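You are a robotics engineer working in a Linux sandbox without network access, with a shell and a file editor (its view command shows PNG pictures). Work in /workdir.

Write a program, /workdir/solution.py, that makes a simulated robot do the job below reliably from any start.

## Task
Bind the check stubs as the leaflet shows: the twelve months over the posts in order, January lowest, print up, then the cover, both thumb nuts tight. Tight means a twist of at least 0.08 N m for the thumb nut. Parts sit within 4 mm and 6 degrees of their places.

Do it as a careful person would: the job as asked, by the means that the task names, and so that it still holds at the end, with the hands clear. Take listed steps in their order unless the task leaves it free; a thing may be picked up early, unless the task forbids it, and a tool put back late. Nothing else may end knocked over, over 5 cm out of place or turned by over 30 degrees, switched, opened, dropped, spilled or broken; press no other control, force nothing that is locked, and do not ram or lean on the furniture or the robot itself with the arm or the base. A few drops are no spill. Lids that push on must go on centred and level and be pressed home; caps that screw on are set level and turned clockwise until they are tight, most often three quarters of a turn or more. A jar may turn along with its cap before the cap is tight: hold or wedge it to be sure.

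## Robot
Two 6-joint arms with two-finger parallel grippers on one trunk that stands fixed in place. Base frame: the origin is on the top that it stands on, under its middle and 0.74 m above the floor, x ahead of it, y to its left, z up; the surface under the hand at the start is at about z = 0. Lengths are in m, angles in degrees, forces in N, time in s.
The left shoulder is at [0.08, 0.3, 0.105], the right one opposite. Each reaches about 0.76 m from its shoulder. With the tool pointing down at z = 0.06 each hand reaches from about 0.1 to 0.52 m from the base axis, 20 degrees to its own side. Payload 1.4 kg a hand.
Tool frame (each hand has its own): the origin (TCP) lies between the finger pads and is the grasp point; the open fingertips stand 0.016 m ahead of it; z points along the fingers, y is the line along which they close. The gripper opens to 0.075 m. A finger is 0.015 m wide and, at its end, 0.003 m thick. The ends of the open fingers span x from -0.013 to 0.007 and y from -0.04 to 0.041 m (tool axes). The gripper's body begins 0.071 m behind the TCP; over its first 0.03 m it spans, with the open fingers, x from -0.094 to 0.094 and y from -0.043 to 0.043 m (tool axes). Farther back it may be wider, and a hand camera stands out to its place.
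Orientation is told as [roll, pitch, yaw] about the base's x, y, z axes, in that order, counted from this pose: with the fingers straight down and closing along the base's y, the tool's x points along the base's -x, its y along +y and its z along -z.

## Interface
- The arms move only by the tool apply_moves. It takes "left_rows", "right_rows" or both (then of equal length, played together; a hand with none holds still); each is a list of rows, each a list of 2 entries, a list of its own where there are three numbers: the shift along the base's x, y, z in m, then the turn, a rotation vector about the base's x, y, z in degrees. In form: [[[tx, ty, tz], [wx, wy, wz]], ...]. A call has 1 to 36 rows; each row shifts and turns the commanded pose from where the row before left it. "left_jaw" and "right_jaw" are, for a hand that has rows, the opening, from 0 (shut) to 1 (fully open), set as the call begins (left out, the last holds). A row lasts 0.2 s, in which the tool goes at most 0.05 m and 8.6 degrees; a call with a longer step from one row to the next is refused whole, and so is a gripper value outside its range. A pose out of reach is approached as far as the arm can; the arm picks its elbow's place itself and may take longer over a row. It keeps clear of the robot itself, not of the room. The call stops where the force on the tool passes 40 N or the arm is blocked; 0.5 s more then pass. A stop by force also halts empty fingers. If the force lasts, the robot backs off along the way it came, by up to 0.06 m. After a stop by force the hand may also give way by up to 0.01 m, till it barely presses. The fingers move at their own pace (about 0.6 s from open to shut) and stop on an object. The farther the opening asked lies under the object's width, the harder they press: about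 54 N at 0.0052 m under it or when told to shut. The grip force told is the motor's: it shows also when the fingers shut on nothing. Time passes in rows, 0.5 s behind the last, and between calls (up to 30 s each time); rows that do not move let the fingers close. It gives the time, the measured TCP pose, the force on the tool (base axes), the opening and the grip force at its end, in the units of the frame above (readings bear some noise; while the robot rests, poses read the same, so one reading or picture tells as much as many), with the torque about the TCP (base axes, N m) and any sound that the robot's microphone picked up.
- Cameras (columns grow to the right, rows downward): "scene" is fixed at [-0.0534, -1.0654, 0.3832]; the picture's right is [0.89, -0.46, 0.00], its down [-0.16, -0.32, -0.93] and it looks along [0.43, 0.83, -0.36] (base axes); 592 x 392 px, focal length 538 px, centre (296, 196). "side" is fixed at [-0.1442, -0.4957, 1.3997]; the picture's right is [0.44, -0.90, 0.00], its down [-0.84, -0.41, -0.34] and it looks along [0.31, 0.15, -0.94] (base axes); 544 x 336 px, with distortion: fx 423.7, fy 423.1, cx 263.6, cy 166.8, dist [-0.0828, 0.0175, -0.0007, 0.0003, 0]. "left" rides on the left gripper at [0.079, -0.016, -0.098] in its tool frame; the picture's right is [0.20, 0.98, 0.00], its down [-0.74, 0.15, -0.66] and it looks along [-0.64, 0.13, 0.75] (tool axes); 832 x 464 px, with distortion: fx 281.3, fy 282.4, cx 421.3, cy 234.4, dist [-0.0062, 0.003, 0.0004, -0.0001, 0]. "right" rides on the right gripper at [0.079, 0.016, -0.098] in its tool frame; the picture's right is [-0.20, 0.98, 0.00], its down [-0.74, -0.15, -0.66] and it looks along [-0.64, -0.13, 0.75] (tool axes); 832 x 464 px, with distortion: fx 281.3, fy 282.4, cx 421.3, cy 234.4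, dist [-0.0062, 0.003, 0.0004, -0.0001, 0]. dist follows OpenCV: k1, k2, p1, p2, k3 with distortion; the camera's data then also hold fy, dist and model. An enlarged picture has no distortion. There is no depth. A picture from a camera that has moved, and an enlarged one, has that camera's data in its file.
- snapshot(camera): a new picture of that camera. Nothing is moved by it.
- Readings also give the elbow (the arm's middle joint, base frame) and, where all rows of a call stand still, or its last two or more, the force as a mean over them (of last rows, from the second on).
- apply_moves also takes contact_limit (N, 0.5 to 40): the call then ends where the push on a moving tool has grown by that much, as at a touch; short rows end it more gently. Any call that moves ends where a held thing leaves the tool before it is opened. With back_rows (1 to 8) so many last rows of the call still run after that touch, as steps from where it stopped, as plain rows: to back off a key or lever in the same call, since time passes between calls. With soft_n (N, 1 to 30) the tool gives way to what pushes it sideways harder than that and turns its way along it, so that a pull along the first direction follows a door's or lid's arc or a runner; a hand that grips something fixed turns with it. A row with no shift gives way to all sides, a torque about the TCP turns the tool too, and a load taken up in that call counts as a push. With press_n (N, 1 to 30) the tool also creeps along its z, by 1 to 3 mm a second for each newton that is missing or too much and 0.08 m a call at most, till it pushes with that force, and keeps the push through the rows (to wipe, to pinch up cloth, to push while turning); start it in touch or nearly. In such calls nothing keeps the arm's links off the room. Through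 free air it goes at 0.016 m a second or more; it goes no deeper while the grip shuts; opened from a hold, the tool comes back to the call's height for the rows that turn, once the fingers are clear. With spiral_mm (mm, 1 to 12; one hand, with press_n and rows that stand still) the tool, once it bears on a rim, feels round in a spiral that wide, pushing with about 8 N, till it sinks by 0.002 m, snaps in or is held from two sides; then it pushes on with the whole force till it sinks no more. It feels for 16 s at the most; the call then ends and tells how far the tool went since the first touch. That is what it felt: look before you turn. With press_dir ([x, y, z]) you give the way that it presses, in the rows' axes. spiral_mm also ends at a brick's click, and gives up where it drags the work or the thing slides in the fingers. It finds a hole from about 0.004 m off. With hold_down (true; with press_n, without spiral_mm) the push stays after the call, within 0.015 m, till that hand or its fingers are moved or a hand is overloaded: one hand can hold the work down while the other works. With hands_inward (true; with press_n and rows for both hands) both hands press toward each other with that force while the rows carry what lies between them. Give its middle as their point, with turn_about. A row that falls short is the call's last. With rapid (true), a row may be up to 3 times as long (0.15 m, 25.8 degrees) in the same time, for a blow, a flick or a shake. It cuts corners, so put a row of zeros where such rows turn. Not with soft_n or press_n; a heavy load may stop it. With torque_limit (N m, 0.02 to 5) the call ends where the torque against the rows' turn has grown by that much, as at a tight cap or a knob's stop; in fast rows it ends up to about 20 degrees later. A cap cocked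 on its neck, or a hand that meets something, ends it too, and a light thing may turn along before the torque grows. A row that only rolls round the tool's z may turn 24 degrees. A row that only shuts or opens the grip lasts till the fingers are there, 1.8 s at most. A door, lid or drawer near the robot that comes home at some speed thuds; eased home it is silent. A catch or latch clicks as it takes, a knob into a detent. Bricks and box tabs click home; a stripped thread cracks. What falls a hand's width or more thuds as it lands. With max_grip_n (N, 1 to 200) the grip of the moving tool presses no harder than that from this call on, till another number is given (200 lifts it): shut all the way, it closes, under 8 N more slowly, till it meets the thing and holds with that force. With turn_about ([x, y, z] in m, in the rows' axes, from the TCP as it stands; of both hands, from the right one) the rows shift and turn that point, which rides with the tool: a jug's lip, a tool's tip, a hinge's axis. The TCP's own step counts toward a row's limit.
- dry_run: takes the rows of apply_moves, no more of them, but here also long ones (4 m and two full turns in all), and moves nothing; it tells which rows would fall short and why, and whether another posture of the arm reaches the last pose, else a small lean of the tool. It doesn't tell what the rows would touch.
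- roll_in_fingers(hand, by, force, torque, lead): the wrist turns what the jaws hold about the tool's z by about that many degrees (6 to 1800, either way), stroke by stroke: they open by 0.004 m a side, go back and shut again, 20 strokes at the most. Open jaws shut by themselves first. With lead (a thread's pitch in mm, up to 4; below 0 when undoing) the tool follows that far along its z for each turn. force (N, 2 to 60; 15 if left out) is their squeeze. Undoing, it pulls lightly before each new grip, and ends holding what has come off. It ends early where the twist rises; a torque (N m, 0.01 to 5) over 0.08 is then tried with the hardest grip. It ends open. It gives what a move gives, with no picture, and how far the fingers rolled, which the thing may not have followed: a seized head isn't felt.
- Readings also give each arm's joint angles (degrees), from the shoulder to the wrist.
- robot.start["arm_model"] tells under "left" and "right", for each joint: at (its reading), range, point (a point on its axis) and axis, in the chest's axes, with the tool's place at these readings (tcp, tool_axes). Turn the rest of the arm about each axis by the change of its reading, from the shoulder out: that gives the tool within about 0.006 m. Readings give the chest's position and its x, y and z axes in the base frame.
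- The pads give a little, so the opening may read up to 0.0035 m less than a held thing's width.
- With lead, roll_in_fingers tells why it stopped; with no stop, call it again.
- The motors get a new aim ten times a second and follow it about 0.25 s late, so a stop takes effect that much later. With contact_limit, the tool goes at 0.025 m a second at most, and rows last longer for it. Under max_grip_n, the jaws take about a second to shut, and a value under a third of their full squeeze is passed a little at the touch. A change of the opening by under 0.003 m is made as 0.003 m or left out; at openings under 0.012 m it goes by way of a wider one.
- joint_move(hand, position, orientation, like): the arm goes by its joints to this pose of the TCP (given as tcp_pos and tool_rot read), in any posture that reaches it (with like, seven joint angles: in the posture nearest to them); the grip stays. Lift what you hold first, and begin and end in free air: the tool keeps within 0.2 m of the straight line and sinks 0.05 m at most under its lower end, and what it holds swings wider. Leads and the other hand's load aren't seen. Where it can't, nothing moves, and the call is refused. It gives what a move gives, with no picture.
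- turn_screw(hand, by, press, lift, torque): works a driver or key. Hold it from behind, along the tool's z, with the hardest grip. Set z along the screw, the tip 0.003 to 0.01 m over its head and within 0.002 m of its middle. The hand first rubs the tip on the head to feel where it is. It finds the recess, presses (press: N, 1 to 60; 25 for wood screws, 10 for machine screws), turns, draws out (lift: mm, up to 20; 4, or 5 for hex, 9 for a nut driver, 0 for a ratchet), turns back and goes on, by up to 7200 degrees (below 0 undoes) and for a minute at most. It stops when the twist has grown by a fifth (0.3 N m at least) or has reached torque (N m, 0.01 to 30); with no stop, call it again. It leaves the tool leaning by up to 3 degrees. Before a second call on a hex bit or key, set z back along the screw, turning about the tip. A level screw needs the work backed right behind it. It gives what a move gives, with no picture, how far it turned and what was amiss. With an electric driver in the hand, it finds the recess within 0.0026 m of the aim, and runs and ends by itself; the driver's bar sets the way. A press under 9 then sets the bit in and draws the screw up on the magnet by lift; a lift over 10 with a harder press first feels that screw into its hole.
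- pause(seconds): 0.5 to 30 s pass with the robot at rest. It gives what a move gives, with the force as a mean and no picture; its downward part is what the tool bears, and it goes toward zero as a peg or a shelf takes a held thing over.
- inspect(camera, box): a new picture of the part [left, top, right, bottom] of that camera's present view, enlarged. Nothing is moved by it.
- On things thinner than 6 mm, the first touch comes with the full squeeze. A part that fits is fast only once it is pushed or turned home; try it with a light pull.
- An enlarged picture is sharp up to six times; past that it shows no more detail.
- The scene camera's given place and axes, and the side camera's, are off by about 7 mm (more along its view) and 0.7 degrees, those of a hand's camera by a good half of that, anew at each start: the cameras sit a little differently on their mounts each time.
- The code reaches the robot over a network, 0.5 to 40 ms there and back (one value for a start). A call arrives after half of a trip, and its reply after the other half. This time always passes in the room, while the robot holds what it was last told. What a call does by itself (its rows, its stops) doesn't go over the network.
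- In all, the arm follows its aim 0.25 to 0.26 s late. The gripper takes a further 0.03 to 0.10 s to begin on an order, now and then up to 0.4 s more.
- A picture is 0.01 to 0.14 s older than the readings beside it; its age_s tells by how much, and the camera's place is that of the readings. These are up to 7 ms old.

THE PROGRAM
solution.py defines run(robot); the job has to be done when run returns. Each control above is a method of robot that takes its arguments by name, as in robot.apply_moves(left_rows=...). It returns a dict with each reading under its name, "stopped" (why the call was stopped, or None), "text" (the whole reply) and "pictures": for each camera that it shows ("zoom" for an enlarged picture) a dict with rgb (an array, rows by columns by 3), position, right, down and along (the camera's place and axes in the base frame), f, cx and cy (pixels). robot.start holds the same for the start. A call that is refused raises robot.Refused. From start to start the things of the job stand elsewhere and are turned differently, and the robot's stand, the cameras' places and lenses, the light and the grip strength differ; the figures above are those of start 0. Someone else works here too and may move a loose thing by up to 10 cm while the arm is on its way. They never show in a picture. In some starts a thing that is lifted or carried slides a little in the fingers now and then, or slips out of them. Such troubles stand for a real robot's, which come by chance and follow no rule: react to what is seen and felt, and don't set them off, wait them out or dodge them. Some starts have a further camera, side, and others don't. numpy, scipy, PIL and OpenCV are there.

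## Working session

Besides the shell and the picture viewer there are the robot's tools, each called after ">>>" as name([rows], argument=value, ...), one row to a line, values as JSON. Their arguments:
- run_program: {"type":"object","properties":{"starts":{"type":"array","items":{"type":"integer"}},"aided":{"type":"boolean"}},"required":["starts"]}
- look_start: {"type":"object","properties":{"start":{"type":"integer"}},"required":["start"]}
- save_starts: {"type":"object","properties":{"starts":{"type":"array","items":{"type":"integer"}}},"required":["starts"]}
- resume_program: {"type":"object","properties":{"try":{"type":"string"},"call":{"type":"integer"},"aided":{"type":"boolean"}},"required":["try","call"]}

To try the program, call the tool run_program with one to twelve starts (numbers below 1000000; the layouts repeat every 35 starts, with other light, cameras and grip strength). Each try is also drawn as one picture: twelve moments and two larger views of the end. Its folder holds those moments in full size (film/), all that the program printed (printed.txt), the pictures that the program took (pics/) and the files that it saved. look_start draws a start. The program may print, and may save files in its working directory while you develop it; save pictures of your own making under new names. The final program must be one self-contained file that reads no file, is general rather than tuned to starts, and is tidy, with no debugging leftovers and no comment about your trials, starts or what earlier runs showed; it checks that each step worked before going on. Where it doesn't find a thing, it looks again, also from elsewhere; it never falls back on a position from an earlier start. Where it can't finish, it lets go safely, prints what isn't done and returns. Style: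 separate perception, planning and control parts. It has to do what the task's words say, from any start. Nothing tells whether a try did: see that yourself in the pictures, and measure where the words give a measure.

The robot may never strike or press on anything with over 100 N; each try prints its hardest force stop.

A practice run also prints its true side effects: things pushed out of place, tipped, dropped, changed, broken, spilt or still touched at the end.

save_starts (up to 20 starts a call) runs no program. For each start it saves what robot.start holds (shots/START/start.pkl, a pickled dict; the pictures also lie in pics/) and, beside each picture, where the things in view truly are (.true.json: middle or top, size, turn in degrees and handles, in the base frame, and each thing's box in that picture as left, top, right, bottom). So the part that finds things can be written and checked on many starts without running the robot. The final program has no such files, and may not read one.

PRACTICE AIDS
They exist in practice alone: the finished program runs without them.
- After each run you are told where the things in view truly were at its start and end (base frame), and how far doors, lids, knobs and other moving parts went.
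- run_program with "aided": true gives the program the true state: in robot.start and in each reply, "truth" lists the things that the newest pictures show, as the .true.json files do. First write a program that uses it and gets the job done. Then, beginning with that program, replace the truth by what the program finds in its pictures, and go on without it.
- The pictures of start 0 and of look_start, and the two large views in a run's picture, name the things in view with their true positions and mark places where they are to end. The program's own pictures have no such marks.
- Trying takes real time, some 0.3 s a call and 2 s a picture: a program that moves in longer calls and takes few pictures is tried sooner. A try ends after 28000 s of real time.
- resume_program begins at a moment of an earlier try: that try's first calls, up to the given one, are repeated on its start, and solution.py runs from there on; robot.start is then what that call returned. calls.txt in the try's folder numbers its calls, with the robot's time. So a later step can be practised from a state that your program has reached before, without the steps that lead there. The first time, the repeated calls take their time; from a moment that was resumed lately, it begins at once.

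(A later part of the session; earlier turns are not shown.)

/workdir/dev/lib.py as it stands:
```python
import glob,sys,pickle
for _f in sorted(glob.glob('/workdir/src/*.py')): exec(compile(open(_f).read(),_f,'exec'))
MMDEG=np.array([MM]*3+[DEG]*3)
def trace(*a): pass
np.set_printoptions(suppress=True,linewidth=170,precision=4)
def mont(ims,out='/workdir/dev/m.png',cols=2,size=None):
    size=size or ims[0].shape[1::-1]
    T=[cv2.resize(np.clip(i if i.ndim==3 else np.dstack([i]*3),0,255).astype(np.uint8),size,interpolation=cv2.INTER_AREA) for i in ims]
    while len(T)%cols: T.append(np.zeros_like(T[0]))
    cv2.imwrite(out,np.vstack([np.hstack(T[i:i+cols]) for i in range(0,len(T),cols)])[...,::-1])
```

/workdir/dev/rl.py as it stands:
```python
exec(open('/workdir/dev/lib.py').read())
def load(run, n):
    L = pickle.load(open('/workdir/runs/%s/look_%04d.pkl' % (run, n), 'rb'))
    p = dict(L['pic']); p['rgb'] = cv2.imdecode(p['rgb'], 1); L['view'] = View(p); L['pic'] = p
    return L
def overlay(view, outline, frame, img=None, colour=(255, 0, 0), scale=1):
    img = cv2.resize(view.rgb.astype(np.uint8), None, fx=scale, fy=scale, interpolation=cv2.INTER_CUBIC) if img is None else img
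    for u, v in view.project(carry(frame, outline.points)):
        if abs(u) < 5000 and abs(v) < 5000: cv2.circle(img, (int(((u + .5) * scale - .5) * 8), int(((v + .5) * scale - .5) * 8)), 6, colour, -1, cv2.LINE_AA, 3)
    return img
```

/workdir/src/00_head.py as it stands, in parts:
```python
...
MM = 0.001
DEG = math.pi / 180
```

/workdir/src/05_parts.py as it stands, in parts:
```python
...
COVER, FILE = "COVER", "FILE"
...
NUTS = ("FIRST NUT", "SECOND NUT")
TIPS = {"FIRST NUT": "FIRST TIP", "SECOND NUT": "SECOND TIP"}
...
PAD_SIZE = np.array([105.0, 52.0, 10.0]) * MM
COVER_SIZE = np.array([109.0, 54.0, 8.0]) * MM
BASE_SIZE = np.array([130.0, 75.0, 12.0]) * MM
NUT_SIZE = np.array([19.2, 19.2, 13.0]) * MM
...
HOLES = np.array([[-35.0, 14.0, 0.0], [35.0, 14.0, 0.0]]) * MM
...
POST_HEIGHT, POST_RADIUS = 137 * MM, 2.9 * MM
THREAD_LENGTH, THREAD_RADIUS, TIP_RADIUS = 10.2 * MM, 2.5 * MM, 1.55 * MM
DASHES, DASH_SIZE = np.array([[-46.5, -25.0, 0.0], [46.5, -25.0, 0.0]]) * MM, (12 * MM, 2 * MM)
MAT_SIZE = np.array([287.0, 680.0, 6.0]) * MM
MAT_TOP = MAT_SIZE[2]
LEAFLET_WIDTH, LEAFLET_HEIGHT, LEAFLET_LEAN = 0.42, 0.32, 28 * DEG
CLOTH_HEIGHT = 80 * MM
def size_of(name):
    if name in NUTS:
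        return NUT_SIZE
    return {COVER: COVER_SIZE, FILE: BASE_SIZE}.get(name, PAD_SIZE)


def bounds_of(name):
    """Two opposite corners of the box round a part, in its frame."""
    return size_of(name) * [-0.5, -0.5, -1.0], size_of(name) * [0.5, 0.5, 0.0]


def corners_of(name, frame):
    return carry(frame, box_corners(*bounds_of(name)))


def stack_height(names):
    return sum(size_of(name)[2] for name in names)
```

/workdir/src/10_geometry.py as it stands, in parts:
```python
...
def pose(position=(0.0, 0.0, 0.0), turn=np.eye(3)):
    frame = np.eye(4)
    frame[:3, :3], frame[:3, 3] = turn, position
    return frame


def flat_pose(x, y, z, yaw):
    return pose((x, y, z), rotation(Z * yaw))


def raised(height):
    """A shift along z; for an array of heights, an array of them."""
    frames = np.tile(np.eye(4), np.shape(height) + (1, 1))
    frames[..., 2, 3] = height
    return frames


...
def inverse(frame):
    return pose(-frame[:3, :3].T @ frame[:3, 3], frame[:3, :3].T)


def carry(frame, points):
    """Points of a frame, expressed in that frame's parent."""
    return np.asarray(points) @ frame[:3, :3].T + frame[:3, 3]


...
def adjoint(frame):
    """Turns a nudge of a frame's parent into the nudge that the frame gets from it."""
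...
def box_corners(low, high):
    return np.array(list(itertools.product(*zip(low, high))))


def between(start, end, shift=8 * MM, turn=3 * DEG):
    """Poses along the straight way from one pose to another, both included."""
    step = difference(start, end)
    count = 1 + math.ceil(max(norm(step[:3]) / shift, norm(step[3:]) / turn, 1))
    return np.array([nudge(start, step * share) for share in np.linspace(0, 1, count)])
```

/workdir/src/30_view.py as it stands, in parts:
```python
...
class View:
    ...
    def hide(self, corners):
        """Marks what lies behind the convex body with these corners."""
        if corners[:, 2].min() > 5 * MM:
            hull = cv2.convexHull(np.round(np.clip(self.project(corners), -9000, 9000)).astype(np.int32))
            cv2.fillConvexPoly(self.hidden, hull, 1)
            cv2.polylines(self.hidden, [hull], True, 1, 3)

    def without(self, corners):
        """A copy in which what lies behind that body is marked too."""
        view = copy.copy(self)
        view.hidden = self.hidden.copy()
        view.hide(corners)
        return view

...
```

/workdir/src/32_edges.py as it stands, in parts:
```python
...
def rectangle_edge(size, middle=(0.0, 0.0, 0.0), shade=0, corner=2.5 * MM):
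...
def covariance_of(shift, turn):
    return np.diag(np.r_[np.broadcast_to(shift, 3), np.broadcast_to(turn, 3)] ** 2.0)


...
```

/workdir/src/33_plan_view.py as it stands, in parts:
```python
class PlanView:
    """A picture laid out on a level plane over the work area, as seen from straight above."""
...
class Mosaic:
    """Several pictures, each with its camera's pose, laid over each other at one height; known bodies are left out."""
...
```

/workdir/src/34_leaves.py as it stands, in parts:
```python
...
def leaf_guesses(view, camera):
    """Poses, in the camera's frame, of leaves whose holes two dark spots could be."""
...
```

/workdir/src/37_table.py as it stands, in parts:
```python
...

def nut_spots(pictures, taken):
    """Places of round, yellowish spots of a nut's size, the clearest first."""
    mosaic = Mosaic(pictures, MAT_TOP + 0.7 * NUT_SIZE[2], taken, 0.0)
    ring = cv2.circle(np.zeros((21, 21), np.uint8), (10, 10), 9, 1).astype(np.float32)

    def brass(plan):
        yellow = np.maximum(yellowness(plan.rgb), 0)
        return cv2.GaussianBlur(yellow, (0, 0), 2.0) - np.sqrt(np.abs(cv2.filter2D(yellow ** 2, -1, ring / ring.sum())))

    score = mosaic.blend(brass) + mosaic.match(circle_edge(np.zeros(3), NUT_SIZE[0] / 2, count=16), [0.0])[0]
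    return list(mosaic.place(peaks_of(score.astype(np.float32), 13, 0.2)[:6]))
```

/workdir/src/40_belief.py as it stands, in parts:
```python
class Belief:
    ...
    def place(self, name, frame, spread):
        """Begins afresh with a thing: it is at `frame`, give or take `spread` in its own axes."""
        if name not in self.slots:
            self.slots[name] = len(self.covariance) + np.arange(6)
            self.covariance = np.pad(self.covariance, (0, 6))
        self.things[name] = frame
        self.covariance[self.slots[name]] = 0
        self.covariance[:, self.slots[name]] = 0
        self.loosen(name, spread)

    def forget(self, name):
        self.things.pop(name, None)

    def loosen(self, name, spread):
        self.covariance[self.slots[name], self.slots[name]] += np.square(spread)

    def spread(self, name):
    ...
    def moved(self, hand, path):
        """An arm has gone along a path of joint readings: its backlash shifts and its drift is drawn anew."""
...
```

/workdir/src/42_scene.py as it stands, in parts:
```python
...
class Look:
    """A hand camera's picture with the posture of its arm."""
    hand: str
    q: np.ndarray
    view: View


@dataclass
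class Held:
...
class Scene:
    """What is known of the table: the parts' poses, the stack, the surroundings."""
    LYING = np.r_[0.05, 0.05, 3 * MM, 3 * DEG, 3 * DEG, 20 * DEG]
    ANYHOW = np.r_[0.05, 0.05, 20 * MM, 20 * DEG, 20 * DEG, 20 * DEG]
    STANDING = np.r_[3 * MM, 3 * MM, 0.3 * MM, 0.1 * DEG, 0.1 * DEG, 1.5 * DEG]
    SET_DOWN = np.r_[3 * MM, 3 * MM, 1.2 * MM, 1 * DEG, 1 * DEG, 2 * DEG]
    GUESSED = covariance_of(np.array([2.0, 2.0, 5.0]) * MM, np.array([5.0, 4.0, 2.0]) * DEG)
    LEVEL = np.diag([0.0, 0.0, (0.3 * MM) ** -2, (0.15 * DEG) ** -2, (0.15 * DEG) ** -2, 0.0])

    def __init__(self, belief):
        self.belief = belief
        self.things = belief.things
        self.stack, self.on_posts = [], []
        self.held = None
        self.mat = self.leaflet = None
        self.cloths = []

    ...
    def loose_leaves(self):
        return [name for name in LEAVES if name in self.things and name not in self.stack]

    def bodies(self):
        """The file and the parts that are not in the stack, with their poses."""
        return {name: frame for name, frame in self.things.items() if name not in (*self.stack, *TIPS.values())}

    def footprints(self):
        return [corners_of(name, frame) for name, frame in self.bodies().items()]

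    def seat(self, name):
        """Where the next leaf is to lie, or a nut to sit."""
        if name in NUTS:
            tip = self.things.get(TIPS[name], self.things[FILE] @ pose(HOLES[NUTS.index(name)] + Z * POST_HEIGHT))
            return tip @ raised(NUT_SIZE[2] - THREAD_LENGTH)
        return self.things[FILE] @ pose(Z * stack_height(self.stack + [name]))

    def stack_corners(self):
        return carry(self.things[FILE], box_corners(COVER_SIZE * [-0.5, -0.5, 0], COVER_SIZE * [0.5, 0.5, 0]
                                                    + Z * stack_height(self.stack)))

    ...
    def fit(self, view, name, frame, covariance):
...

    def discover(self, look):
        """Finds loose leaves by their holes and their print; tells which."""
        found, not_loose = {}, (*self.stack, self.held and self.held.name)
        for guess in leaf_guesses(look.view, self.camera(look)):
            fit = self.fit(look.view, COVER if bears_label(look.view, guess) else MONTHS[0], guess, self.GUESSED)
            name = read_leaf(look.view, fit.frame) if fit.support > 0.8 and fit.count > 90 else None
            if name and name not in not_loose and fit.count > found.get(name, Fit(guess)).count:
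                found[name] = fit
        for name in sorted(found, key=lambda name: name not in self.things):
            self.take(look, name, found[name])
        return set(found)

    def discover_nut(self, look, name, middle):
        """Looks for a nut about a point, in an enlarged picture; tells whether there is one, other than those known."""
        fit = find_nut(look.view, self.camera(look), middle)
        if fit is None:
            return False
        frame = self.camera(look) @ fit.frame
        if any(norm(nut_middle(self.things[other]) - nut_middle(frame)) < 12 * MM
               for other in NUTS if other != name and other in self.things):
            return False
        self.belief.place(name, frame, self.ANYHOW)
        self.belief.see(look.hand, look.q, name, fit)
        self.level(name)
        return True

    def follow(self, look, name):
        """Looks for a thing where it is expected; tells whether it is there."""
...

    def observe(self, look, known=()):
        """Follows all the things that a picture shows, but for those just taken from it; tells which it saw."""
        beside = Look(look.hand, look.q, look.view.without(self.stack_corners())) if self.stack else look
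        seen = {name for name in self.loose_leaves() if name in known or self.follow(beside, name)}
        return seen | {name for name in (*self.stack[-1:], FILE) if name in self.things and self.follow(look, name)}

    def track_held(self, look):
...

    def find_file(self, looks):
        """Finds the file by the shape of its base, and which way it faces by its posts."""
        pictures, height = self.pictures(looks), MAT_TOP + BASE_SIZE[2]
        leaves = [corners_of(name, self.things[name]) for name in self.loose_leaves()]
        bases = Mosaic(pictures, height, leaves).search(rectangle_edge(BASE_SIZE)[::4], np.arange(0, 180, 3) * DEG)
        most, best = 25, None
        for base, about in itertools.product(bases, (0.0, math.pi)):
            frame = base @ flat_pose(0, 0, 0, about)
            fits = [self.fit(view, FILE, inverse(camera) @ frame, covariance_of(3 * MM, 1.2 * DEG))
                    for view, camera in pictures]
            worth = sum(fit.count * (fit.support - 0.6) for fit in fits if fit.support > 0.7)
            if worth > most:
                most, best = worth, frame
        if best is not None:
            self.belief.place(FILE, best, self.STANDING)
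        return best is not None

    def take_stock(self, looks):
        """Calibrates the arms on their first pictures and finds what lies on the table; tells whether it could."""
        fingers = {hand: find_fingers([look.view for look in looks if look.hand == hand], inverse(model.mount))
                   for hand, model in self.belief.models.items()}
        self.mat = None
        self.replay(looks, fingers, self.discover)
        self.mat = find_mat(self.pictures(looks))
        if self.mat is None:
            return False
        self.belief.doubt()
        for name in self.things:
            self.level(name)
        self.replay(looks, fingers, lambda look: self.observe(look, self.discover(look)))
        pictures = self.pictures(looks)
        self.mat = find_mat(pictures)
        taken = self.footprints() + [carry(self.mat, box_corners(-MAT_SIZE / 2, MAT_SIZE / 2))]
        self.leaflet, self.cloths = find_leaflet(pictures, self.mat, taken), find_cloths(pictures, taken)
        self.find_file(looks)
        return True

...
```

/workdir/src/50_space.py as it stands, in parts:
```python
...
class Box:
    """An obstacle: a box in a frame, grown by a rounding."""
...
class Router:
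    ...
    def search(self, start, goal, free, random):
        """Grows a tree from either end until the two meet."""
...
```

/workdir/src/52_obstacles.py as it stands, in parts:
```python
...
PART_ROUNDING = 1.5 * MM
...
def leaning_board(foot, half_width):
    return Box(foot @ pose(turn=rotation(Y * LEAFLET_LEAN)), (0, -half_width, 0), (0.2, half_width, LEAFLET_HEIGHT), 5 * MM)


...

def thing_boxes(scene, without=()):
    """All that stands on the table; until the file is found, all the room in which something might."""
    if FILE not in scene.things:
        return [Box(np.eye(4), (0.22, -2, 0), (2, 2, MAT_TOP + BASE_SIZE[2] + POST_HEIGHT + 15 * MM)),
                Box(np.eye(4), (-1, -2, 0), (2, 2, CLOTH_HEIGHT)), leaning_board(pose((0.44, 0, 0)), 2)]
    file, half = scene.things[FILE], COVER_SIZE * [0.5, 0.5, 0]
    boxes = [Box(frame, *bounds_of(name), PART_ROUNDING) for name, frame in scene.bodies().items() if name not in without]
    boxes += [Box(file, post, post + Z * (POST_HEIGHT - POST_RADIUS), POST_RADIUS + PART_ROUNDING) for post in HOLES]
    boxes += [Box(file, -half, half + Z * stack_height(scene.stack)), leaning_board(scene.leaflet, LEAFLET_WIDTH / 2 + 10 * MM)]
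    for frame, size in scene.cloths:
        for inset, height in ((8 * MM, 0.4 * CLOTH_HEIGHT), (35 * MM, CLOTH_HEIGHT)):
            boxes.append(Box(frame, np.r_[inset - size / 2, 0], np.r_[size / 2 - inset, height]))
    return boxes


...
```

View /workdir/dev/m.png

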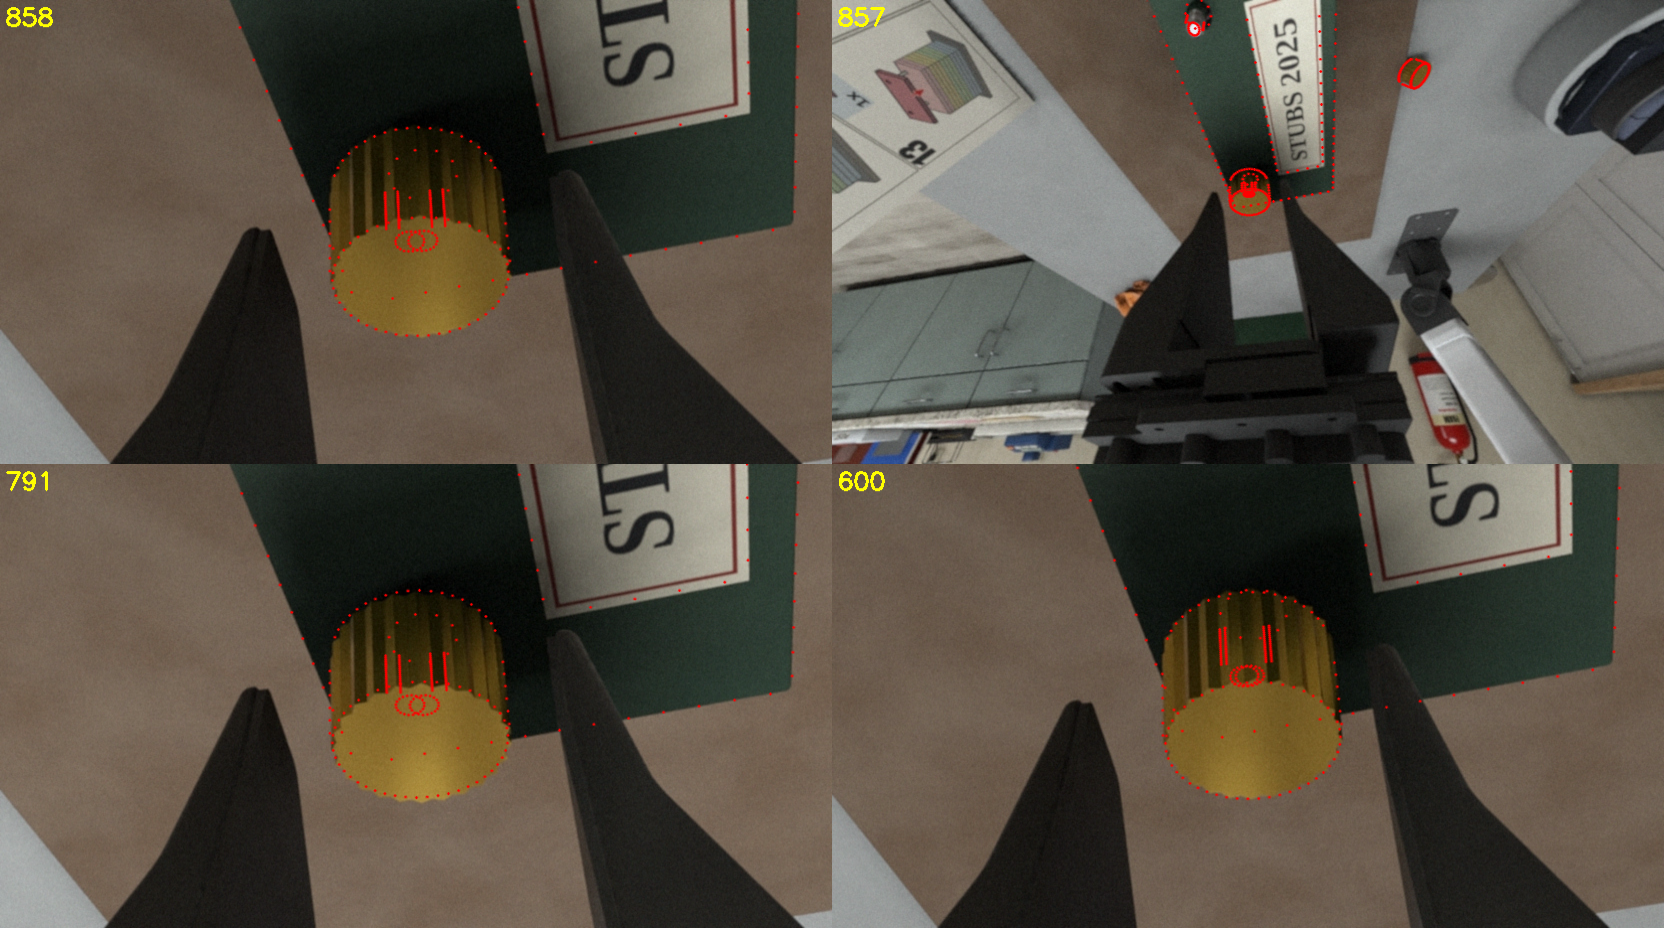

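```bash
cd /workdir/dev && python3 - <<'F'
exec(open('/workdir/dev/rl.py').read())
for n in (572,600,654,715-1,725,791,858):
    try: L=load('018_start3',n)
    except Exception as e: print(n,'none'); continue
    print(n,[(t['name'],t['centre'],t.get('yaw'),{k:v for k,v in t.items() if k not in('name','centre','yaw','box','size')}) for t in (L['truth'] or []) if 'nut' in t['name'] or 'cover' in t['name']])
F
grep -c . ../runs/018_start3/calls.txt; tail -5 ../runs/018_start3/calls.txt | cut -c1-300; grep -n "heard\|sound" ../runs/018_start3/trace.txt | head
```

```text
572 [('stub file cover', [0.268, -0.097, 0.141], -88.0, {'tilt': 0, 'foot_top_z': [0.137, 0.145]}), ('thumb nut', [0.282, -0.062, 0.158], -179.0, {'tilt': 0, 'foot_top_z': [0.152, 0.165]}), ('thumb nut', [0.145, -0.019, 0.01], -29.0, {'tilt': 26, 'foot_top_z': [-0.002, 0.021]})]
600 [('stub file cover', [0.268, -0.097, 0.141], -88.0, {'tilt': 0, 'foot_top_z': [0.137, 0.145]}), ('thumb nut', [0.282, -0.062, 0.158], -177.0, {'tilt': 0, 'foot_top_z': [0.151, 0.164]}), ('thumb nut', [0.145, -0.019, 0.01], -29.0, {'tilt': 26, 'foot_top_z': [-0.002, 0.021]})]
654 [('stub file cover', [0.268, -0.097, 0.141], -88.0, {'tilt': 0, 'foot_top_z': [0.137, 0.145]}), ('thumb nut', [0.282, -0.062, 0.156], -168.0, {'tilt': 0, 'foot_top_z': [0.149, 0.162]}), ('thumb nut', [0.145, -0.019, 0.01], -28.0, {'tilt': 26, 'foot_top_z': [-0.002, 0.021]})]
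714 [('stub file cover', [0.268, -0.097, 0.141], -88.0, {'tilt': 0, 'foot_top_z': [0.137, 0.145]}), ('thumb nut', [0.282, -0.062, 0.154], 18.0, {'tilt': 0, 'foot_top_z': [0.147, 0.16]}), ('thumb nut', [0.144, -0.019, 0.01], -28.0, {'tilt': 25, 'foot_top_z': [-0.002, 0.021]})]
725 [('stub file cover', [0.268, -0.097, 0.141], -88.0, {'tilt': 0, 'foot_top_z': [0.137, 0.145]}), ('thumb nut', [0.282, -0.062, 0.154], -81.0, {'tilt': 0, 'foot_top_z': [0.147, 0.16]}), ('thumb nut', [0.144, -0.019, 0.01], -28.0, {'tilt': 25, 'foot_top_z': [-0.002, 0.021]})]
791 [('stub file cover', [0.268, -0.097, 0.141], -89.0, {'tilt': 0, 'foot_top_z': [0.137, 0.145]}), ('thumb nut', [0.282, -0.062, 0.154], -86.0, {'tilt': 0, 'foot_top_z': [0.147, 0.16]}), ('thumb nut', [0.144, -0.019, 0.01], -27.0, {'tilt': 25, 'foot_top_z': [-0.002, 0.021]})]
858 [('stub file cover', [0.268, -0.097, 0.141], -89.0, {'tilt': 0, 'foot_top_z': [0.137, 0.145]}), ('thumb nut', [0.283, -0.062, 0.154], -86.0, {'tilt': 0, 'foot_top_z': [0.147, 0.16]}), ('thumb nut', [0.144, -0.019, 0.01], -27.0, {'tilt': 24, 'foot_top_z': [-0.002, 0.021]})]
859
855 1230.5 s apply_moves
856 1232.4 s apply_moves
857 1232.4 s snapshot
858 1232.5 s inspect
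859 1234.1 s apply_moves
```

```bash
cd /workdir/runs && for n in 0567 0600 0654 0725 0791 0858; do stat -c '%y %n' 018_start3/look_$n.pkl; done; for r in 010_start0 010_start12 010_start15 010_start21 010_start3 010_start5 011_start3; do echo $r $(ls $r/look_*.pkl | head -1 | xargs stat -c '%y' | cut -c12-19) $(ls $r/look_*.pkl | tail -1 | xargs stat -c '%y'| cut -c12-19) $(grep -h CHECKP $r/trace.txt | tail -1) $(tail -1 $r/calls.txt); done; grep -h CHECKP 011_start3/trace.txt; du -sh /workdir/runs; df -h /workdir | tail -1; cat 018_start3/calls.txt | sed -n '566,570p'
```

```text
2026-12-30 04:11:28.886861803 +0000 018_start3/look_0567.pkl
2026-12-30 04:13:54.113574907 +0000 018_start3/look_0600.pkl
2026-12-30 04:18:52.420745797 +0000 018_start3/look_0654.pkl
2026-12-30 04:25:35.152218622 +0000 018_start3/look_0725.pkl
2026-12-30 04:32:09.668130767 +0000 018_start3/look_0791.pkl
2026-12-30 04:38:27.373282914 +0000 018_start3/look_0858.pkl
010_start0 24 50.0 s apply_moves
010_start12 24 50.1 s apply_moves
010_start15 24 50.2 s apply_moves
010_start21 24 49.8 s apply_moves
010_start3 24 50.5 s apply_moves
010_start5 24 50.5 s apply_moves
011_start3 02:45:12 02:59:09 CHECKPOINT call 468 stack 12 real 799 s 496 675.1 s apply_moves
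CHECKPOINT call 35 stack 0 real 78 s
CHECKPOINT call 65 stack 1 real 131 s
CHECKPOINT call 73 stack 1 real 147 s
CHECKPOINT call 83 stack 1 real 161 s
CHECKPOINT call 114 stack 2 real 198 s
CHECKPOINT call 141 stack 3 real 234 s
CHECKPOINT call 148 stack 3 real 245 s
CHECKPOINT call 150 stack 3 real 251 s
CHECKPOINT call 181 stack 4 real 288 s
CHECKPOINT call 188 stack 4 real 296 s
CHECKPOINT call 198 stack 4 real 309 s
CHECKPOINT call 217 stack 4 real 337 s
CHECKPOINT call 241 stack 5 real 381 s
CHECKPOINT call 258 stack 5 real 416 s
CHECKPOINT call 290 stack 6 real 473 s
CHECKPOINT call 314 stack 7 real 523 s
CHECKPOINT call 326 stack 7 real 550 s
CHECKPOINT call 328 stack 7 real 556 s
CHECKPOINT call 351 stack 8 real 601 s
CHECKPOINT call 383 stack 9 real 649 s
CHECKPOINT call 410 stack 10 real 695 s
CHECKPOINT call 442 stack 11 real 750 s
CHECKPOINT call 468 stack 12 real 799 s
730M	/workdir/runs
/dev/vda        252G  2.4G   79G   3% /
566 749.8 s apply_moves
567 749.8 s snapshot
568 754.4 s apply_moves
569 755.4 s apply_moves
570 759.5 s apply_movesls: cannot access '010_start0/look_*.pkl': No such file or directory
stat: missing operand
Try 'stat --help' for more information.
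ls: cannot access '010_start0/look_*.pkl': No such file or directory
stat: missing operand
Try 'stat --help' for more information.
grep: 010_start0/trace.txt: No such file or directory
ls: cannot access '010_start12/look_*.pkl': No such file or directory
stat: missing operand
Try 'stat --help' for more information.
ls: cannot access '010_start12/look_*.pkl': No such file or directory
stat: missing operand
Try 'stat --help' for more information.
grep: 010_start12/trace.txt: No such file or directory
ls: cannot access '010_start15/look_*.pkl': No such file or directory
stat: missing operand
Try 'stat --help' for more information.
ls: cannot access '010_start15/look_*.pkl': No such file or directory
stat: missing operand
Try 'stat --help' for more information.
grep: 010_start15/trace.txt: No such file or directory
ls: cannot access '010_start21/look_*.pkl': No such file or directory
stat: missing operand
Try 'stat --help' for more information.
ls: cannot access '010_start21/look_*.pkl': No such file or directory
stat: missing operand
Try 'stat --help' for more information.
grep: 010_start21/trace.txt: No such file or directory
ls: cannot access '010_start3/look_*.pkl': No such file or directory
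stat: missing operand
Try 'stat --help' for more information.
ls: cannot access '010_start3/look_*.pkl': No such file or directory
stat: missing operand
Try 'stat --help' for more information.
grep: 010_start3/trace.txt: No such file or directory
ls: cannot access '010_start5/look_*.pkl': No such file or directory
stat: missing operand
Try 'stat --help' for more information.
ls: cannot access '010_start5/look_*.pkl': No such file or directory
stat: missing operand
Try 'stat --help' for more information.
grep: 010_start5/trace.txt: No such file or directory
```

```bash
cd /workdir/runs && for r in 010_start*; do echo $r $(stat -c '%y' $r/* $r/pics/* | cut -c12-19 | sort | sed -n '1p;$p'); done; ls 010_start0 | head; nproc; cat /workdir/dev/lag.py
```

```text
010_start0 00:00:00 02:16:37
010_start12 00:00:00 02:16:36
010_start15 00:00:00 02:16:36
010_start21 00:00:00 02:16:47
010_start3 00:00:00 02:16:38
010_start5 00:00:00 02:16:48
calls.txt
film
film.png
log.pkl
pics
printed.txt
solution.py
2
import re,sys,numpy as np
np.set_printoptions(suppress=True,precision=1,linewidth=200)
last={};off={}
for l in open(f'/workdir/runs/{sys.argv[1]}/trace.txt'):
    m=re.match(r'#(\d+) (\w) apply (\d+) (\{.*\})? d \[(.*?)\] t \d+ \[(.*?)\] F (\[.*?\])',l)
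    if not m: continue
    h=m[2]; d=np.array(m[5].split(),float); p=np.array(m[6].split(),float)
    if h in last:
        off[h]=off.get(h,0)+(p-last[h])-d
        print(m[1],h,m[3].rjust(2),'cl' if m[4] and 'contact' in m[4] else '  ','d',d,'moved',p-last[h],'off',off[h],'F',m[7],'STOP' in l or '')
    last[h]=p
```

```bash
cd /workdir && cat src/33_plan_view.py src/34_leaves.py src/36_print.py; cat dev/t22.py
```

```text
class PlanView:
    """A picture laid out on a level plane over the work area, as seen from straight above."""
    SIZE = np.array([0.76, 1.56])

    def __init__(self, view, camera, height, step=1 * MM):
        self.frame, self.step = pose((0.28, 0.0, height)), step
        self.rgb, self.shown = view.face(inverse(camera) @ self.frame, self.SIZE, step)
        rows, columns = np.ogrid[:self.shown.shape[0], :self.shown.shape[1]]
        column, row = self.pixel(camera[:3, 3])
        self.shown &= np.hypot(columns - column, rows - row) * step < 2.2 * (camera[2, 3] - height)

    def place(self, pixels):
        flat = ((np.asarray(pixels, float) + 0.5) * self.step - self.SIZE / 2) * [1, -1]
        return np.concatenate([flat, np.zeros(flat.shape[:-1] + (1,))], -1) + self.frame[:3, 3]

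    def pixel(self, points):
        flat = (np.asarray(points) - self.frame[:3, 3])[..., :2] * [1, -1]
        return (flat + self.SIZE / 2) / self.step - 0.5

    def edge_field(self):
        """Edges as complex numbers: strength times twice the direction across them."""
        light = cv2.GaussianBlur(np.log(self.rgb + 25), (0, 0), 0.7)
        rise = cv2.Sobel(light, cv2.CV_32F, 1, 0) / 8 - 1j * cv2.Sobel(light, cv2.CV_32F, 0, 1) / 8
        doubled = (rise * rise).sum(2)
        steep = np.sqrt(np.abs(doubled)) + 1e-9
        return doubled / steep / (steep + 0.04)


class Mosaic:
    """Several pictures, each with its camera's pose, laid over each other at one height; known bodies are left out."""
    STEP, BORDER = 2 * MM, 200

    def __init__(self, pictures, height, bodies=(), rim=4 * MM):
        self.plans = [PlanView(view, camera, height, self.STEP) for view, camera in pictures]
        self.place, self.pixel = self.plans[0].place, self.plans[0].pixel
        covered = np.zeros(self.plans[0].shown.shape, np.uint8)
        for corners in bodies:
            cv2.fillConvexPoly(covered, cv2.convexHull(np.round(self.pixel(corners)).astype(np.int32)), 1)
        self.free = cv2.dilate(covered, np.ones((1 + 2 * round(rim / self.STEP),) * 2)) == 0

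    def blend(self, field_of):
        """The mean of a field over the pictures that show each place."""
        weights = [cv2.erode(plan.shown.astype(np.uint8), np.ones((5, 5))) for plan in self.plans]
        total = sum(field_of(plan) * weight for plan, weight in zip(self.plans, weights))
        return self.free * total / (sum(weights) + np.float32(0.3))

    def match(self, outline, yaws):
        """For each place, how well the outline lies on the pictures' edges, and with which yaw."""
        edges = self.blend(PlanView.edge_field)
        parts = [np.pad(cv2.GaussianBlur(part.astype(np.float32), (0, 0), 1.0), self.BORDER)
                 for part in (edges.real, edges.imag)]
        rows, columns = edges.shape
        best, best_yaw = np.zeros(edges.shape, np.float32), np.zeros(edges.shape)
        for yaw in yaws:
            turn, score = rotation(Z * yaw), np.zeros(edges.shape, np.float32)
            for point, outward in zip(outline.points @ turn.T / self.STEP, outline.outward @ turn.T):
                top, left = self.BORDER - round(point[1]), self.BORDER + round(point[0])
                across = complex(*outward[:2]) ** 2
                for part, weight in zip(parts, (across.real, across.imag)):
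                    score += weight * part[top:top + rows, left:left + columns]
            best_yaw[score > best], best = yaw, np.maximum(score, best)
        return best / len(outline.points), best_yaw

    def search(self, outline, yaws):
        """The level poses where the outline lies best on the pictures' edges, the best first."""
        score, yaw = self.match(outline, yaws)
        return [flat_pose(*self.place(peak), yaw[peak[1], peak[0]]) for peak in peaks_of(score, 15, 0.0)[:4]]


def peaks_of(values, apart, least):
    """Columns and rows of the local peaks, the highest first."""
    found = np.argwhere((values == cv2.dilate(values, np.ones((apart, apart)))) & (values > least))
    return found[np.argsort(-values[tuple(found.T)])][:, ::-1]
READING_RANGE = 0.52


def leaf_outline(view, name, frame):
    size = size_of(name)
    edges = [slab_edges(view, frame, rectangle_edge(size), size[2])]
    edges += [circle_edge(hole, HOLE_RADIUS, 1) for hole in HOLES]
    if name == COVER:
        edges.append(rectangle_edge(LABEL_SIZE, LABEL_MIDDLE, -1))
    return joined(edges)


def face_colour(view, frame):
    """The colour of the blank strip between a leaf's holes."""
    strip, shown = view.face(frame @ pose((0, 16 * MM, 0)), (52 * MM, 10 * MM), 2 * MM)
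    return np.median(strip[shown], axis=0) if shown.sum() > 5 else None


def dark_spots(plan):
    """Round dark spots of a hole's size that have an even, brighter surround."""
    light = np.log(plan.rgb.mean(2) + 12)
    response = cv2.GaussianBlur(light, (0, 0), 5.0) - cv2.GaussianBlur(light, (0, 0), 2.2)
    spots = peaks_of(response * plan.shown, 7, 0.05)[:3000].astype(np.float32)
    if not len(spots):
        return spots
    angle = np.arange(16) * math.pi / 8
    ring = spots[:, None] + 7.0 * np.column_stack([np.cos(angle), np.sin(angle)]).astype(np.float32)
    smooth = cv2.GaussianBlur(light, (0, 0), 1.0)
    around = np.sort(cv2.remap(smooth, ring, None, cv2.INTER_LINEAR), axis=1)
    middle = cv2.remap(smooth, spots[:, None], None, cv2.INTER_LINEAR)[:, 0]
    depth = around[:, 8] - middle
    return spots[(depth > 0.17) & (around[:, 1] - middle > 0.55 * depth) & (around[:, 14] - around[:, 8] < 0.5 * depth)]


def leaf_guesses(view, camera):
    """Poses, in the camera's frame, of leaves whose holes two dark spots could be."""
    plan = PlanView(view, camera, MAT_TOP + PAD_SIZE[2])
    span = HOLES[1, 0] - HOLES[0, 0]
    for left, right in itertools.permutations(plan.place(dark_spots(plan)), 2):
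        apart = math.dist(left, right)
        if 0.8 * span < apart < 1.25 * span:
            middle = camera[:3, 3] + ((left + right) / 2 - camera[:3, 3]) * span / apart
            frame = flat_pose(*middle, math.atan2(right[1] - left[1], right[0] - left[0]))
            guess = inverse(camera) @ frame @ pose(-HOLES.mean(0))
            if norm(guess[:3, 3]) < READING_RANGE and looks_printed(view, guess):
                yield guess


def looks_printed(view, frame):
    """Whether the face is blank between the holes and has print below them."""
    face, shown = view.face(frame, (80 * MM, 44 * MM), 1 * MM)
    if shown.mean() < 0.7:
        return False
    light = np.log(face.mean(2) + 12)
    detail = light - cv2.GaussianBlur(light, (0, 0), 5.0)
    blank, printed = (light[2:13, 14:66] - cv2.blur(light[2:13, 14:66], (13, 11))).std(), detail[16:34, 14:66].std()
    return blank < 0.1 and printed > 2 * blank and printed > 0.03


def bears_label(view, frame):
    """Whether the face is dark with a light label, as the cover's is."""
    label, shown = view.face(frame @ pose(LABEL_MIDDLE), np.multiply(LABEL_SIZE, 0.85), 2 * MM)
    colour = face_colour(view, frame)
    return colour is not None and shown.mean() > 0.6 and np.median(label[shown]) > 1.6 * colour.mean()
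# Widths of the bold capitals on the pads, in thousandths of the type size.
LETTER_WIDTHS = {"E": 667, "F": 611, "G": 778, "I": 278, "J": 556, "L": 611, "M": 833, "O": 778,
                 "P": 667, "S": 667, "T": 611, "V": 667, "Y": 667}
KERNING = {"AY": -92, "LY": -92, "RY": -37, "TO": -18}
PRINT_STEP = 0.5 * MM
PRINT_BAND = (96 * MM, 19 * MM)
PRINT_MIDDLE = (0.0, -2 * MM, 0.0)
QUARTER_HUES = (208.0, 102.0, 50.0, 352.0)


@functools.cache
def word_picture(word):
    """The word as it is printed: centred, as large as fits, ink = 1."""
    widths = [LETTER_WIDTHS.get(letter, 722) for letter in word]
    steps = [width + KERNING.get(word[i:i + 2], 0) for i, width in enumerate(widths)]
    scale = 8 * min(0.090 / sum(steps), 0.0235 / 1000) / PRINT_STEP
    shape = [8 * round(length / PRINT_STEP) for length in PRINT_BAND]
    sheet = np.zeros(shape[::-1], np.float32)
    left, height = (shape[0] - scale * sum(steps)) / 2, round(700 * scale)
    for letter, width, step in zip(word, widths, steps):
        glyph = np.zeros((160, 160), np.uint8)
        cv2.putText(glyph, letter, (20, 130), cv2.FONT_HERSHEY_SIMPLEX, 4, 255, 20)
        x, y, w, h = cv2.boundingRect(glyph)
        bearing = 15 if letter in "AJTVY" else 55
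        glyph = cv2.resize(glyph[y:y + h, x:x + w], (round((width - 2 * bearing) * scale), height))
        top, start = (shape[1] - height) // 2, round(left + bearing * scale)
        sheet[top:top + height, start:start + glyph.shape[1]] += glyph / 255
        left += step * scale
    small = cv2.resize(np.minimum(sheet, 1), None, fx=1 / 8, fy=1 / 8, interpolation=cv2.INTER_AREA)
    return cv2.GaussianBlur(small, (0, 0), 1.2)


def month_scores(view, frame):
    """How well the print and the colour of a pad agree with each month."""
    band, shown = view.face(frame @ pose(PRINT_MIDDLE), np.add(PRINT_BAND, 2 * MM), PRINT_STEP)
    colour = face_colour(view, frame)
    if shown.mean() < 0.8 or colour is None:
        return np.zeros(len(MONTHS))
    light = cv2.GaussianBlur(band.mean(2), (0, 0), 0.8)
    paper = cv2.blur(cv2.dilate(light, np.ones((19, 19))), (19, 19))
    ink = np.where(shown, 1 - light / (paper + 1), 0).astype(np.float32)
    scores = np.array([cv2.matchTemplate(ink, word_picture(month), cv2.TM_CCOEFF_NORMED).max() for month in MONTHS])
    hue = cv2.cvtColor(colour.reshape(1, 1, 3) / 255, cv2.COLOR_RGB2HSV)[0, 0, 0]
    off_colour = np.abs(wrap((np.repeat(QUARTER_HUES, 3) - hue) * DEG)) > 45 * DEG
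    return scores - 0.2 * off_colour


def read_leaf(view, frame):
    """The name of the leaf that has this pose in the picture; None if it cannot be told."""
    if bears_label(view, frame):
        return COVER
    scores = month_scores(view, frame)
    second, best = np.sort(scores)[-2:]
    return MONTHS[scores.argmax()] if best > 0.68 and best > second + 0.04 else None
from lib import *
from layouts import truth
import time
key=lambda n: 'stub file' if n==FILE else n.lower()+' stub pad' if n!=COVER else 'stub file cover'
def survey(s):
    L=pickle.load(open(f'/workdir/runs/010_start{s}/log.pkl','rb')); st=pickle.load(open(f'/workdir/shots/{s}/start.pkl','rb'))
    B=Belief({h:ArmModel(st,h) for h in('left','right')}); S=Scene(B); looks=[Look(l['cam'],l['q'],View(l['pic'])) for l in L]
    S.take_stock(looks)
    return S,looks
```

```bash
cd /workdir && cp -r src bak/src_b && python3 - <<'F'
import re
def sub(path, old, new, count=1):
    s = open(path).read(); assert s.count(old) >= 1, (path, old); open(path, 'w').write(s.replace(old, new, count))

sub('src/05_parts.py', 'DASHES, DASH_SIZE', '# How high a nut stands over the cover where its thread begins and where it ends, and the turns between.\nNUT_ON, NUT_HOME, NUT_TURNS = 7 * MM, 2 * MM, 6\nDASHES, DASH_SIZE')

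sub('src/40_belief.py', '''        self.loosen(name, spread)

    def forget''', '''        self.loosen([name], spread)

    def forget''')
sub('src/40_belief.py', '''    def loosen(self, name, spread):
        self.covariance[self.slots[name], self.slots[name]] += np.square(spread)
''', '''    def loosen(self, names, spread):
        """Things may have moved together by about so much, in the axes of the first of them."""
        slopes = np.zeros((len(self.covariance), 6))
        for name in names:
            slopes[self.slots[name]] = adjoint(inverse(self.things[names[0]]) @ self.things[name]) * spread
        self.covariance += slopes @ slopes.T
''')

sub('src/34_leaves.py', '''def leaf_guesses(view, camera):
    """Poses, in the camera's frame, of leaves whose holes two dark spots could be."""
    plan = PlanView(view, camera, MAT_TOP + PAD_SIZE[2])''', '''def leaf_guesses(view, camera, height):
    """Poses, in the camera's frame, of leaves at about that height whose holes two dark spots could be."""
    plan = PlanView(view, camera, height)''')

sub('src/37_table.py', '''def nut_spots(pictures, taken):
    """Places of round, yellowish spots of a nut's size, the clearest first."""
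    mosaic = Mosaic(pictures, MAT_TOP + 0.7 * NUT_SIZE[2], taken, 0.0)''', '''def nut_spots(pictures, taken, ground):
    """Places of round, yellowish spots of a nut's size over that ground, the clearest first."""
    mosaic = Mosaic(pictures, ground + 0.7 * NUT_SIZE[2], taken, 0.0)''')

S = 'src/42_scene.py'
sub(S, '''    GUESSED =''', '''    JOSTLED = np.r_[0.6 * MM, 0.6 * MM, 0.05 * MM, 0.02 * DEG, 0.02 * DEG, 0.4 * DEG]
    GUESSED =''')
sub(S, '''        self.stack, self.on_posts = [], []
''', '''        self.stack, self.on_posts, self.tight = [], [], []
        self.last_seen = {}
''')
sub(S, '''    def bodies(self):''', '''    def loose_parts(self):
        return self.loose_leaves() + [name for name in NUTS if name in self.things and name not in self.on_posts]

    def filed(self):
        """The file and the things that move with it."""
        return [name for name in (FILE, *self.stack[-1:], *TIPS.values(), *self.on_posts) if name in self.things]

    def jostle(self, times=1.0):
        self.belief.loosen(self.filed(), times * self.JOSTLED)

    def lose(self, name, frame=None):
        """A part is no longer where it was last thought to be."""
        self.last_seen[name] = self.things[name] if frame is None else frame
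        self.belief.forget(name)
        if name in self.on_posts:
            self.on_posts.remove(name)

    def lose_file(self):
        for name in self.filed():
            self.last_seen[name] = self.things.pop(name)

    def bodies(self):''')
sub(S, '''            tip = self.things.get(TIPS[name], self.things[FILE] @ pose(HOLES[NUTS.index(name)] + Z * POST_HEIGHT))
            return tip @ raised(NUT_SIZE[2] - THREAD_LENGTH)
''', '''            return self.things.get(TIPS[name], self.tip_over_stack(name)) @ raised(NUT_SIZE[2] - THREAD_LENGTH)
''')
sub(S, '''    def stack_corners(self):''', '''    def tip_over_stack(self, name):
        """Where the tip of a nut's post should be: by the cover's hole, or else by the file."""
        on_cover = COVER in self.stack and COVER in self.things
        below, height = (COVER, THREAD_LENGTH) if on_cover else (FILE, POST_HEIGHT)
        return pose(carry(self.things[below], HOLES[NUTS.index(name)] + Z * height), self.things[FILE][:3, :3])

    def nut_gap(self, frame):
        """How high the underside of a nut in that pose is over the cover."""
        return carry(inverse(self.things[COVER]) @ frame, -Z * NUT_SIZE[2])[2]

    def stack_corners(self):''')
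sub(S, '''    def discover(self, look):
        """Finds loose leaves by their holes and their print; tells which."""''', '''    def discover(self, look, height=MAT_TOP + PAD_SIZE[2]):
        """Finds loose leaves by their holes and their print; tells which."""''')
sub(S, 'leaf_guesses(look.view, self.camera(look)):', 'leaf_guesses(look.view, self.camera(look), height):')
sub(S, '''    def discover_nut(self''', '''    def nut_spots(self, looks):
        """Places at which to look for nuts: on the table, and on the stack."""
        pictures = self.pictures(looks)
        cloths = [carry(frame, box_corners(np.r_[-size / 2, 0], np.r_[size / 2, 0])) for frame, size in self.cloths]
        spots = nut_spots(pictures, self.footprints() + cloths, MAT_TOP)
        if self.stack:
            top = self.things[self.stack[-1]]
            mounted = [corners_of(name, self.things[name]) for name in self.on_posts]
            spots += [spot for spot in nut_spots(pictures, mounted, top[2, 3])
                      if (np.abs(carry(inverse(top), spot)) < COVER_SIZE / 2)[:2].all()]
        return spots

    def discover_nut(self''')
sub(S, '''        beside = Look(look.hand, look.q, look.view.without(self.stack_corners())) if self.stack else look
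        seen = {name for name in self.loose_leaves() if name in known or self.follow(beside, name)}
        return seen | {name for name in (*self.stack[-1:], FILE) if name in self.things and self.follow(look, name)}
''', '''        if FILE not in self.things:
            return {name for name in self.loose_leaves() if name in known or self.follow(look, name)}
        beside = look.without([self.stack_corners()] if self.stack else [])
        seen = {name for name in self.loose_leaves() if name in known or self.follow(beside, name)}
        look = look.without([corners_of(name, self.things[name]) for name in self.on_posts])
        return seen | {name for name in (*self.stack[-1:], FILE) if self.follow(look, name)}
''')
s = open(S).read()
a, b = s.index('    def find_file'), s.index('    def take_stock')
s = s[:a] + '''    def find_file(self, looks):
        """Finds the file by the outline of its base or its top leaf, and which way it faces by its posts."""
        pictures, height = self.pictures(looks), stack_height(self.stack)
        top = rectangle_edge(size_of(self.stack[-1] if self.stack else FILE))[::4]
        leaves = [] if self.stack else [corners_of(name, self.things[name]) for name in self.loose_leaves()]
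        tops = Mosaic(pictures, MAT_TOP + BASE_SIZE[2] + height, leaves).search(top, np.arange(0, 180, 3) * DEG)
        most, best = 25, None
        for top, about in itertools.product(tops, (0.0, math.pi)):
            frame = top @ flat_pose(0, 0, -height, about)
            fits = [self.fit(view, name, inverse(camera) @ frame @ raised(rise), covariance_of(3 * MM, 1.2 * DEG))
                    for view, camera in pictures for name, rise in zip((FILE, *self.stack[-1:]), (0.0, height))]
            worth = sum(fit.count * (fit.support - 0.6) for fit in fits if fit.support > 0.7)
            if worth > most:
                most, best = worth, frame
        if best is not None:
            self.belief.place(FILE, best, np.zeros(6))
            for name in (*self.stack[-1:], *self.on_posts):
                self.belief.place(name, best @ inverse(self.last_seen[FILE]) @ self.last_seen[name], self.JOSTLED)
            self.belief.loosen(self.filed(), self.STANDING)
        return best is not None

''' + s[b:]
open(S, 'w').write(s)
sub(S, '''    view: View

''', '''    view: View
    camera: np.ndarray = None

''') if False else None
sub(S, '''        beside = look.without([self.stack_corners()] if self.stack else [])''', '''        beside = self.screened(look, [self.stack_corners()] if self.stack else [])''')
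sub(S, '''        look = look.without([corners_of(name, self.things[name]) for name in self.on_posts])''', '''        look = self.screened(look, [corners_of(name, self.things[name]) for name in self.on_posts])''')
sub(S, '''    def observe(self''', '''    def screened(self, look, bodies):
        """The look with what lies behind these bodies marked as hidden."""
        return Look(look.hand, look.q, look.view.without([carry(inverse(self.camera(look)), body) for body in bodies]))

    def observe(self''')
sub('src/30_view.py', '''    def without(self, corners):
        """A copy in which what lies behind that body is marked too."""
        view = copy.copy(self)
        view.hidden = self.hidden.copy()
        view.hide(corners)
        return view''', '''    def without(self, bodies):
        """A copy in which what lies behind those bodies is marked too."""
        view = copy.copy(self)
        view.hidden = self.hidden.copy()
        for corners in bodies:
            view.hide(corners)
        return view''')

sub('src/52_obstacles.py', '''def thing_boxes(scene, without=()):
    """All that stands on the table; until the file is found, all the room in which something might."""
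    if FILE not in scene.things:
        return [Box(np.eye(4), (0.22, -2, 0), (2, 2, MAT_TOP + BASE_SIZE[2] + POST_HEIGHT + 15 * MM)),
                Box(np.eye(4), (-1, -2, 0), (2, 2, CLOTH_HEIGHT)), leaning_board(pose((0.44, 0, 0)), 2)]
    file, half = scene.things[FILE], COVER_SIZE * [0.5, 0.5, 0]
    boxes = [Box(frame, *bounds_of(name), PART_ROUNDING) for name, frame in scene.bodies().items() if name not in without]
    boxes += [Box(file, post, post + Z * (POST_HEIGHT - POST_RADIUS), POST_RADIUS + PART_ROUNDING) for post in HOLES]
    boxes += [Box(file, -half, half + Z * stack_height(scene.stack)), leaning_board(scene.leaflet, LEAFLET_WIDTH / 2 + 10 * MM)]
''', '''def file_boxes(scene):
    """The posts and the stack; while the file is lost, all the room to which it may have been moved."""
    if FILE not in scene.things:
        return [Box(scene.last_seen[FILE], (-0.17, -0.14, 0), (0.17, 0.14, POST_HEIGHT + NUT_SIZE[2]))]
    file, half = scene.things[FILE], COVER_SIZE * [0.5, 0.5, 0]
    posts = [Box(file, post, post + Z * (POST_HEIGHT - POST_RADIUS), POST_RADIUS + PART_ROUNDING) for post in HOLES]
    return posts + [Box(file, -half, half + Z * stack_height(scene.stack))]


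def thing_boxes(scene, without=()):
    """All that stands on the table; until the file is first found, all the room in which something might."""
    if FILE not in scene.things and FILE not in scene.last_seen:
        return [Box(np.eye(4), (0.22, -2, 0), (2, 2, MAT_TOP + BASE_SIZE[2] + POST_HEIGHT + 15 * MM)),
                Box(np.eye(4), (-1, -2, 0), (2, 2, CLOTH_HEIGHT)), leaning_board(pose((0.44, 0, 0)), 2)]
    boxes = [Box(frame, *bounds_of(name), PART_ROUNDING) for name, frame in scene.bodies().items() if name not in without]
    boxes += file_boxes(scene) + [leaning_board(scene.leaflet, LEAFLET_WIDTH / 2 + 10 * MM)]
''')
F
grep -n "without(" src/*.py | head
```

```text
src/30_view.py:54:    def without(self, bodies):
src/42_scene.py:187:        return Look(look.hand, look.q, look.view.without([carry(inverse(self.camera(look)), body) for body in bodies]))
```

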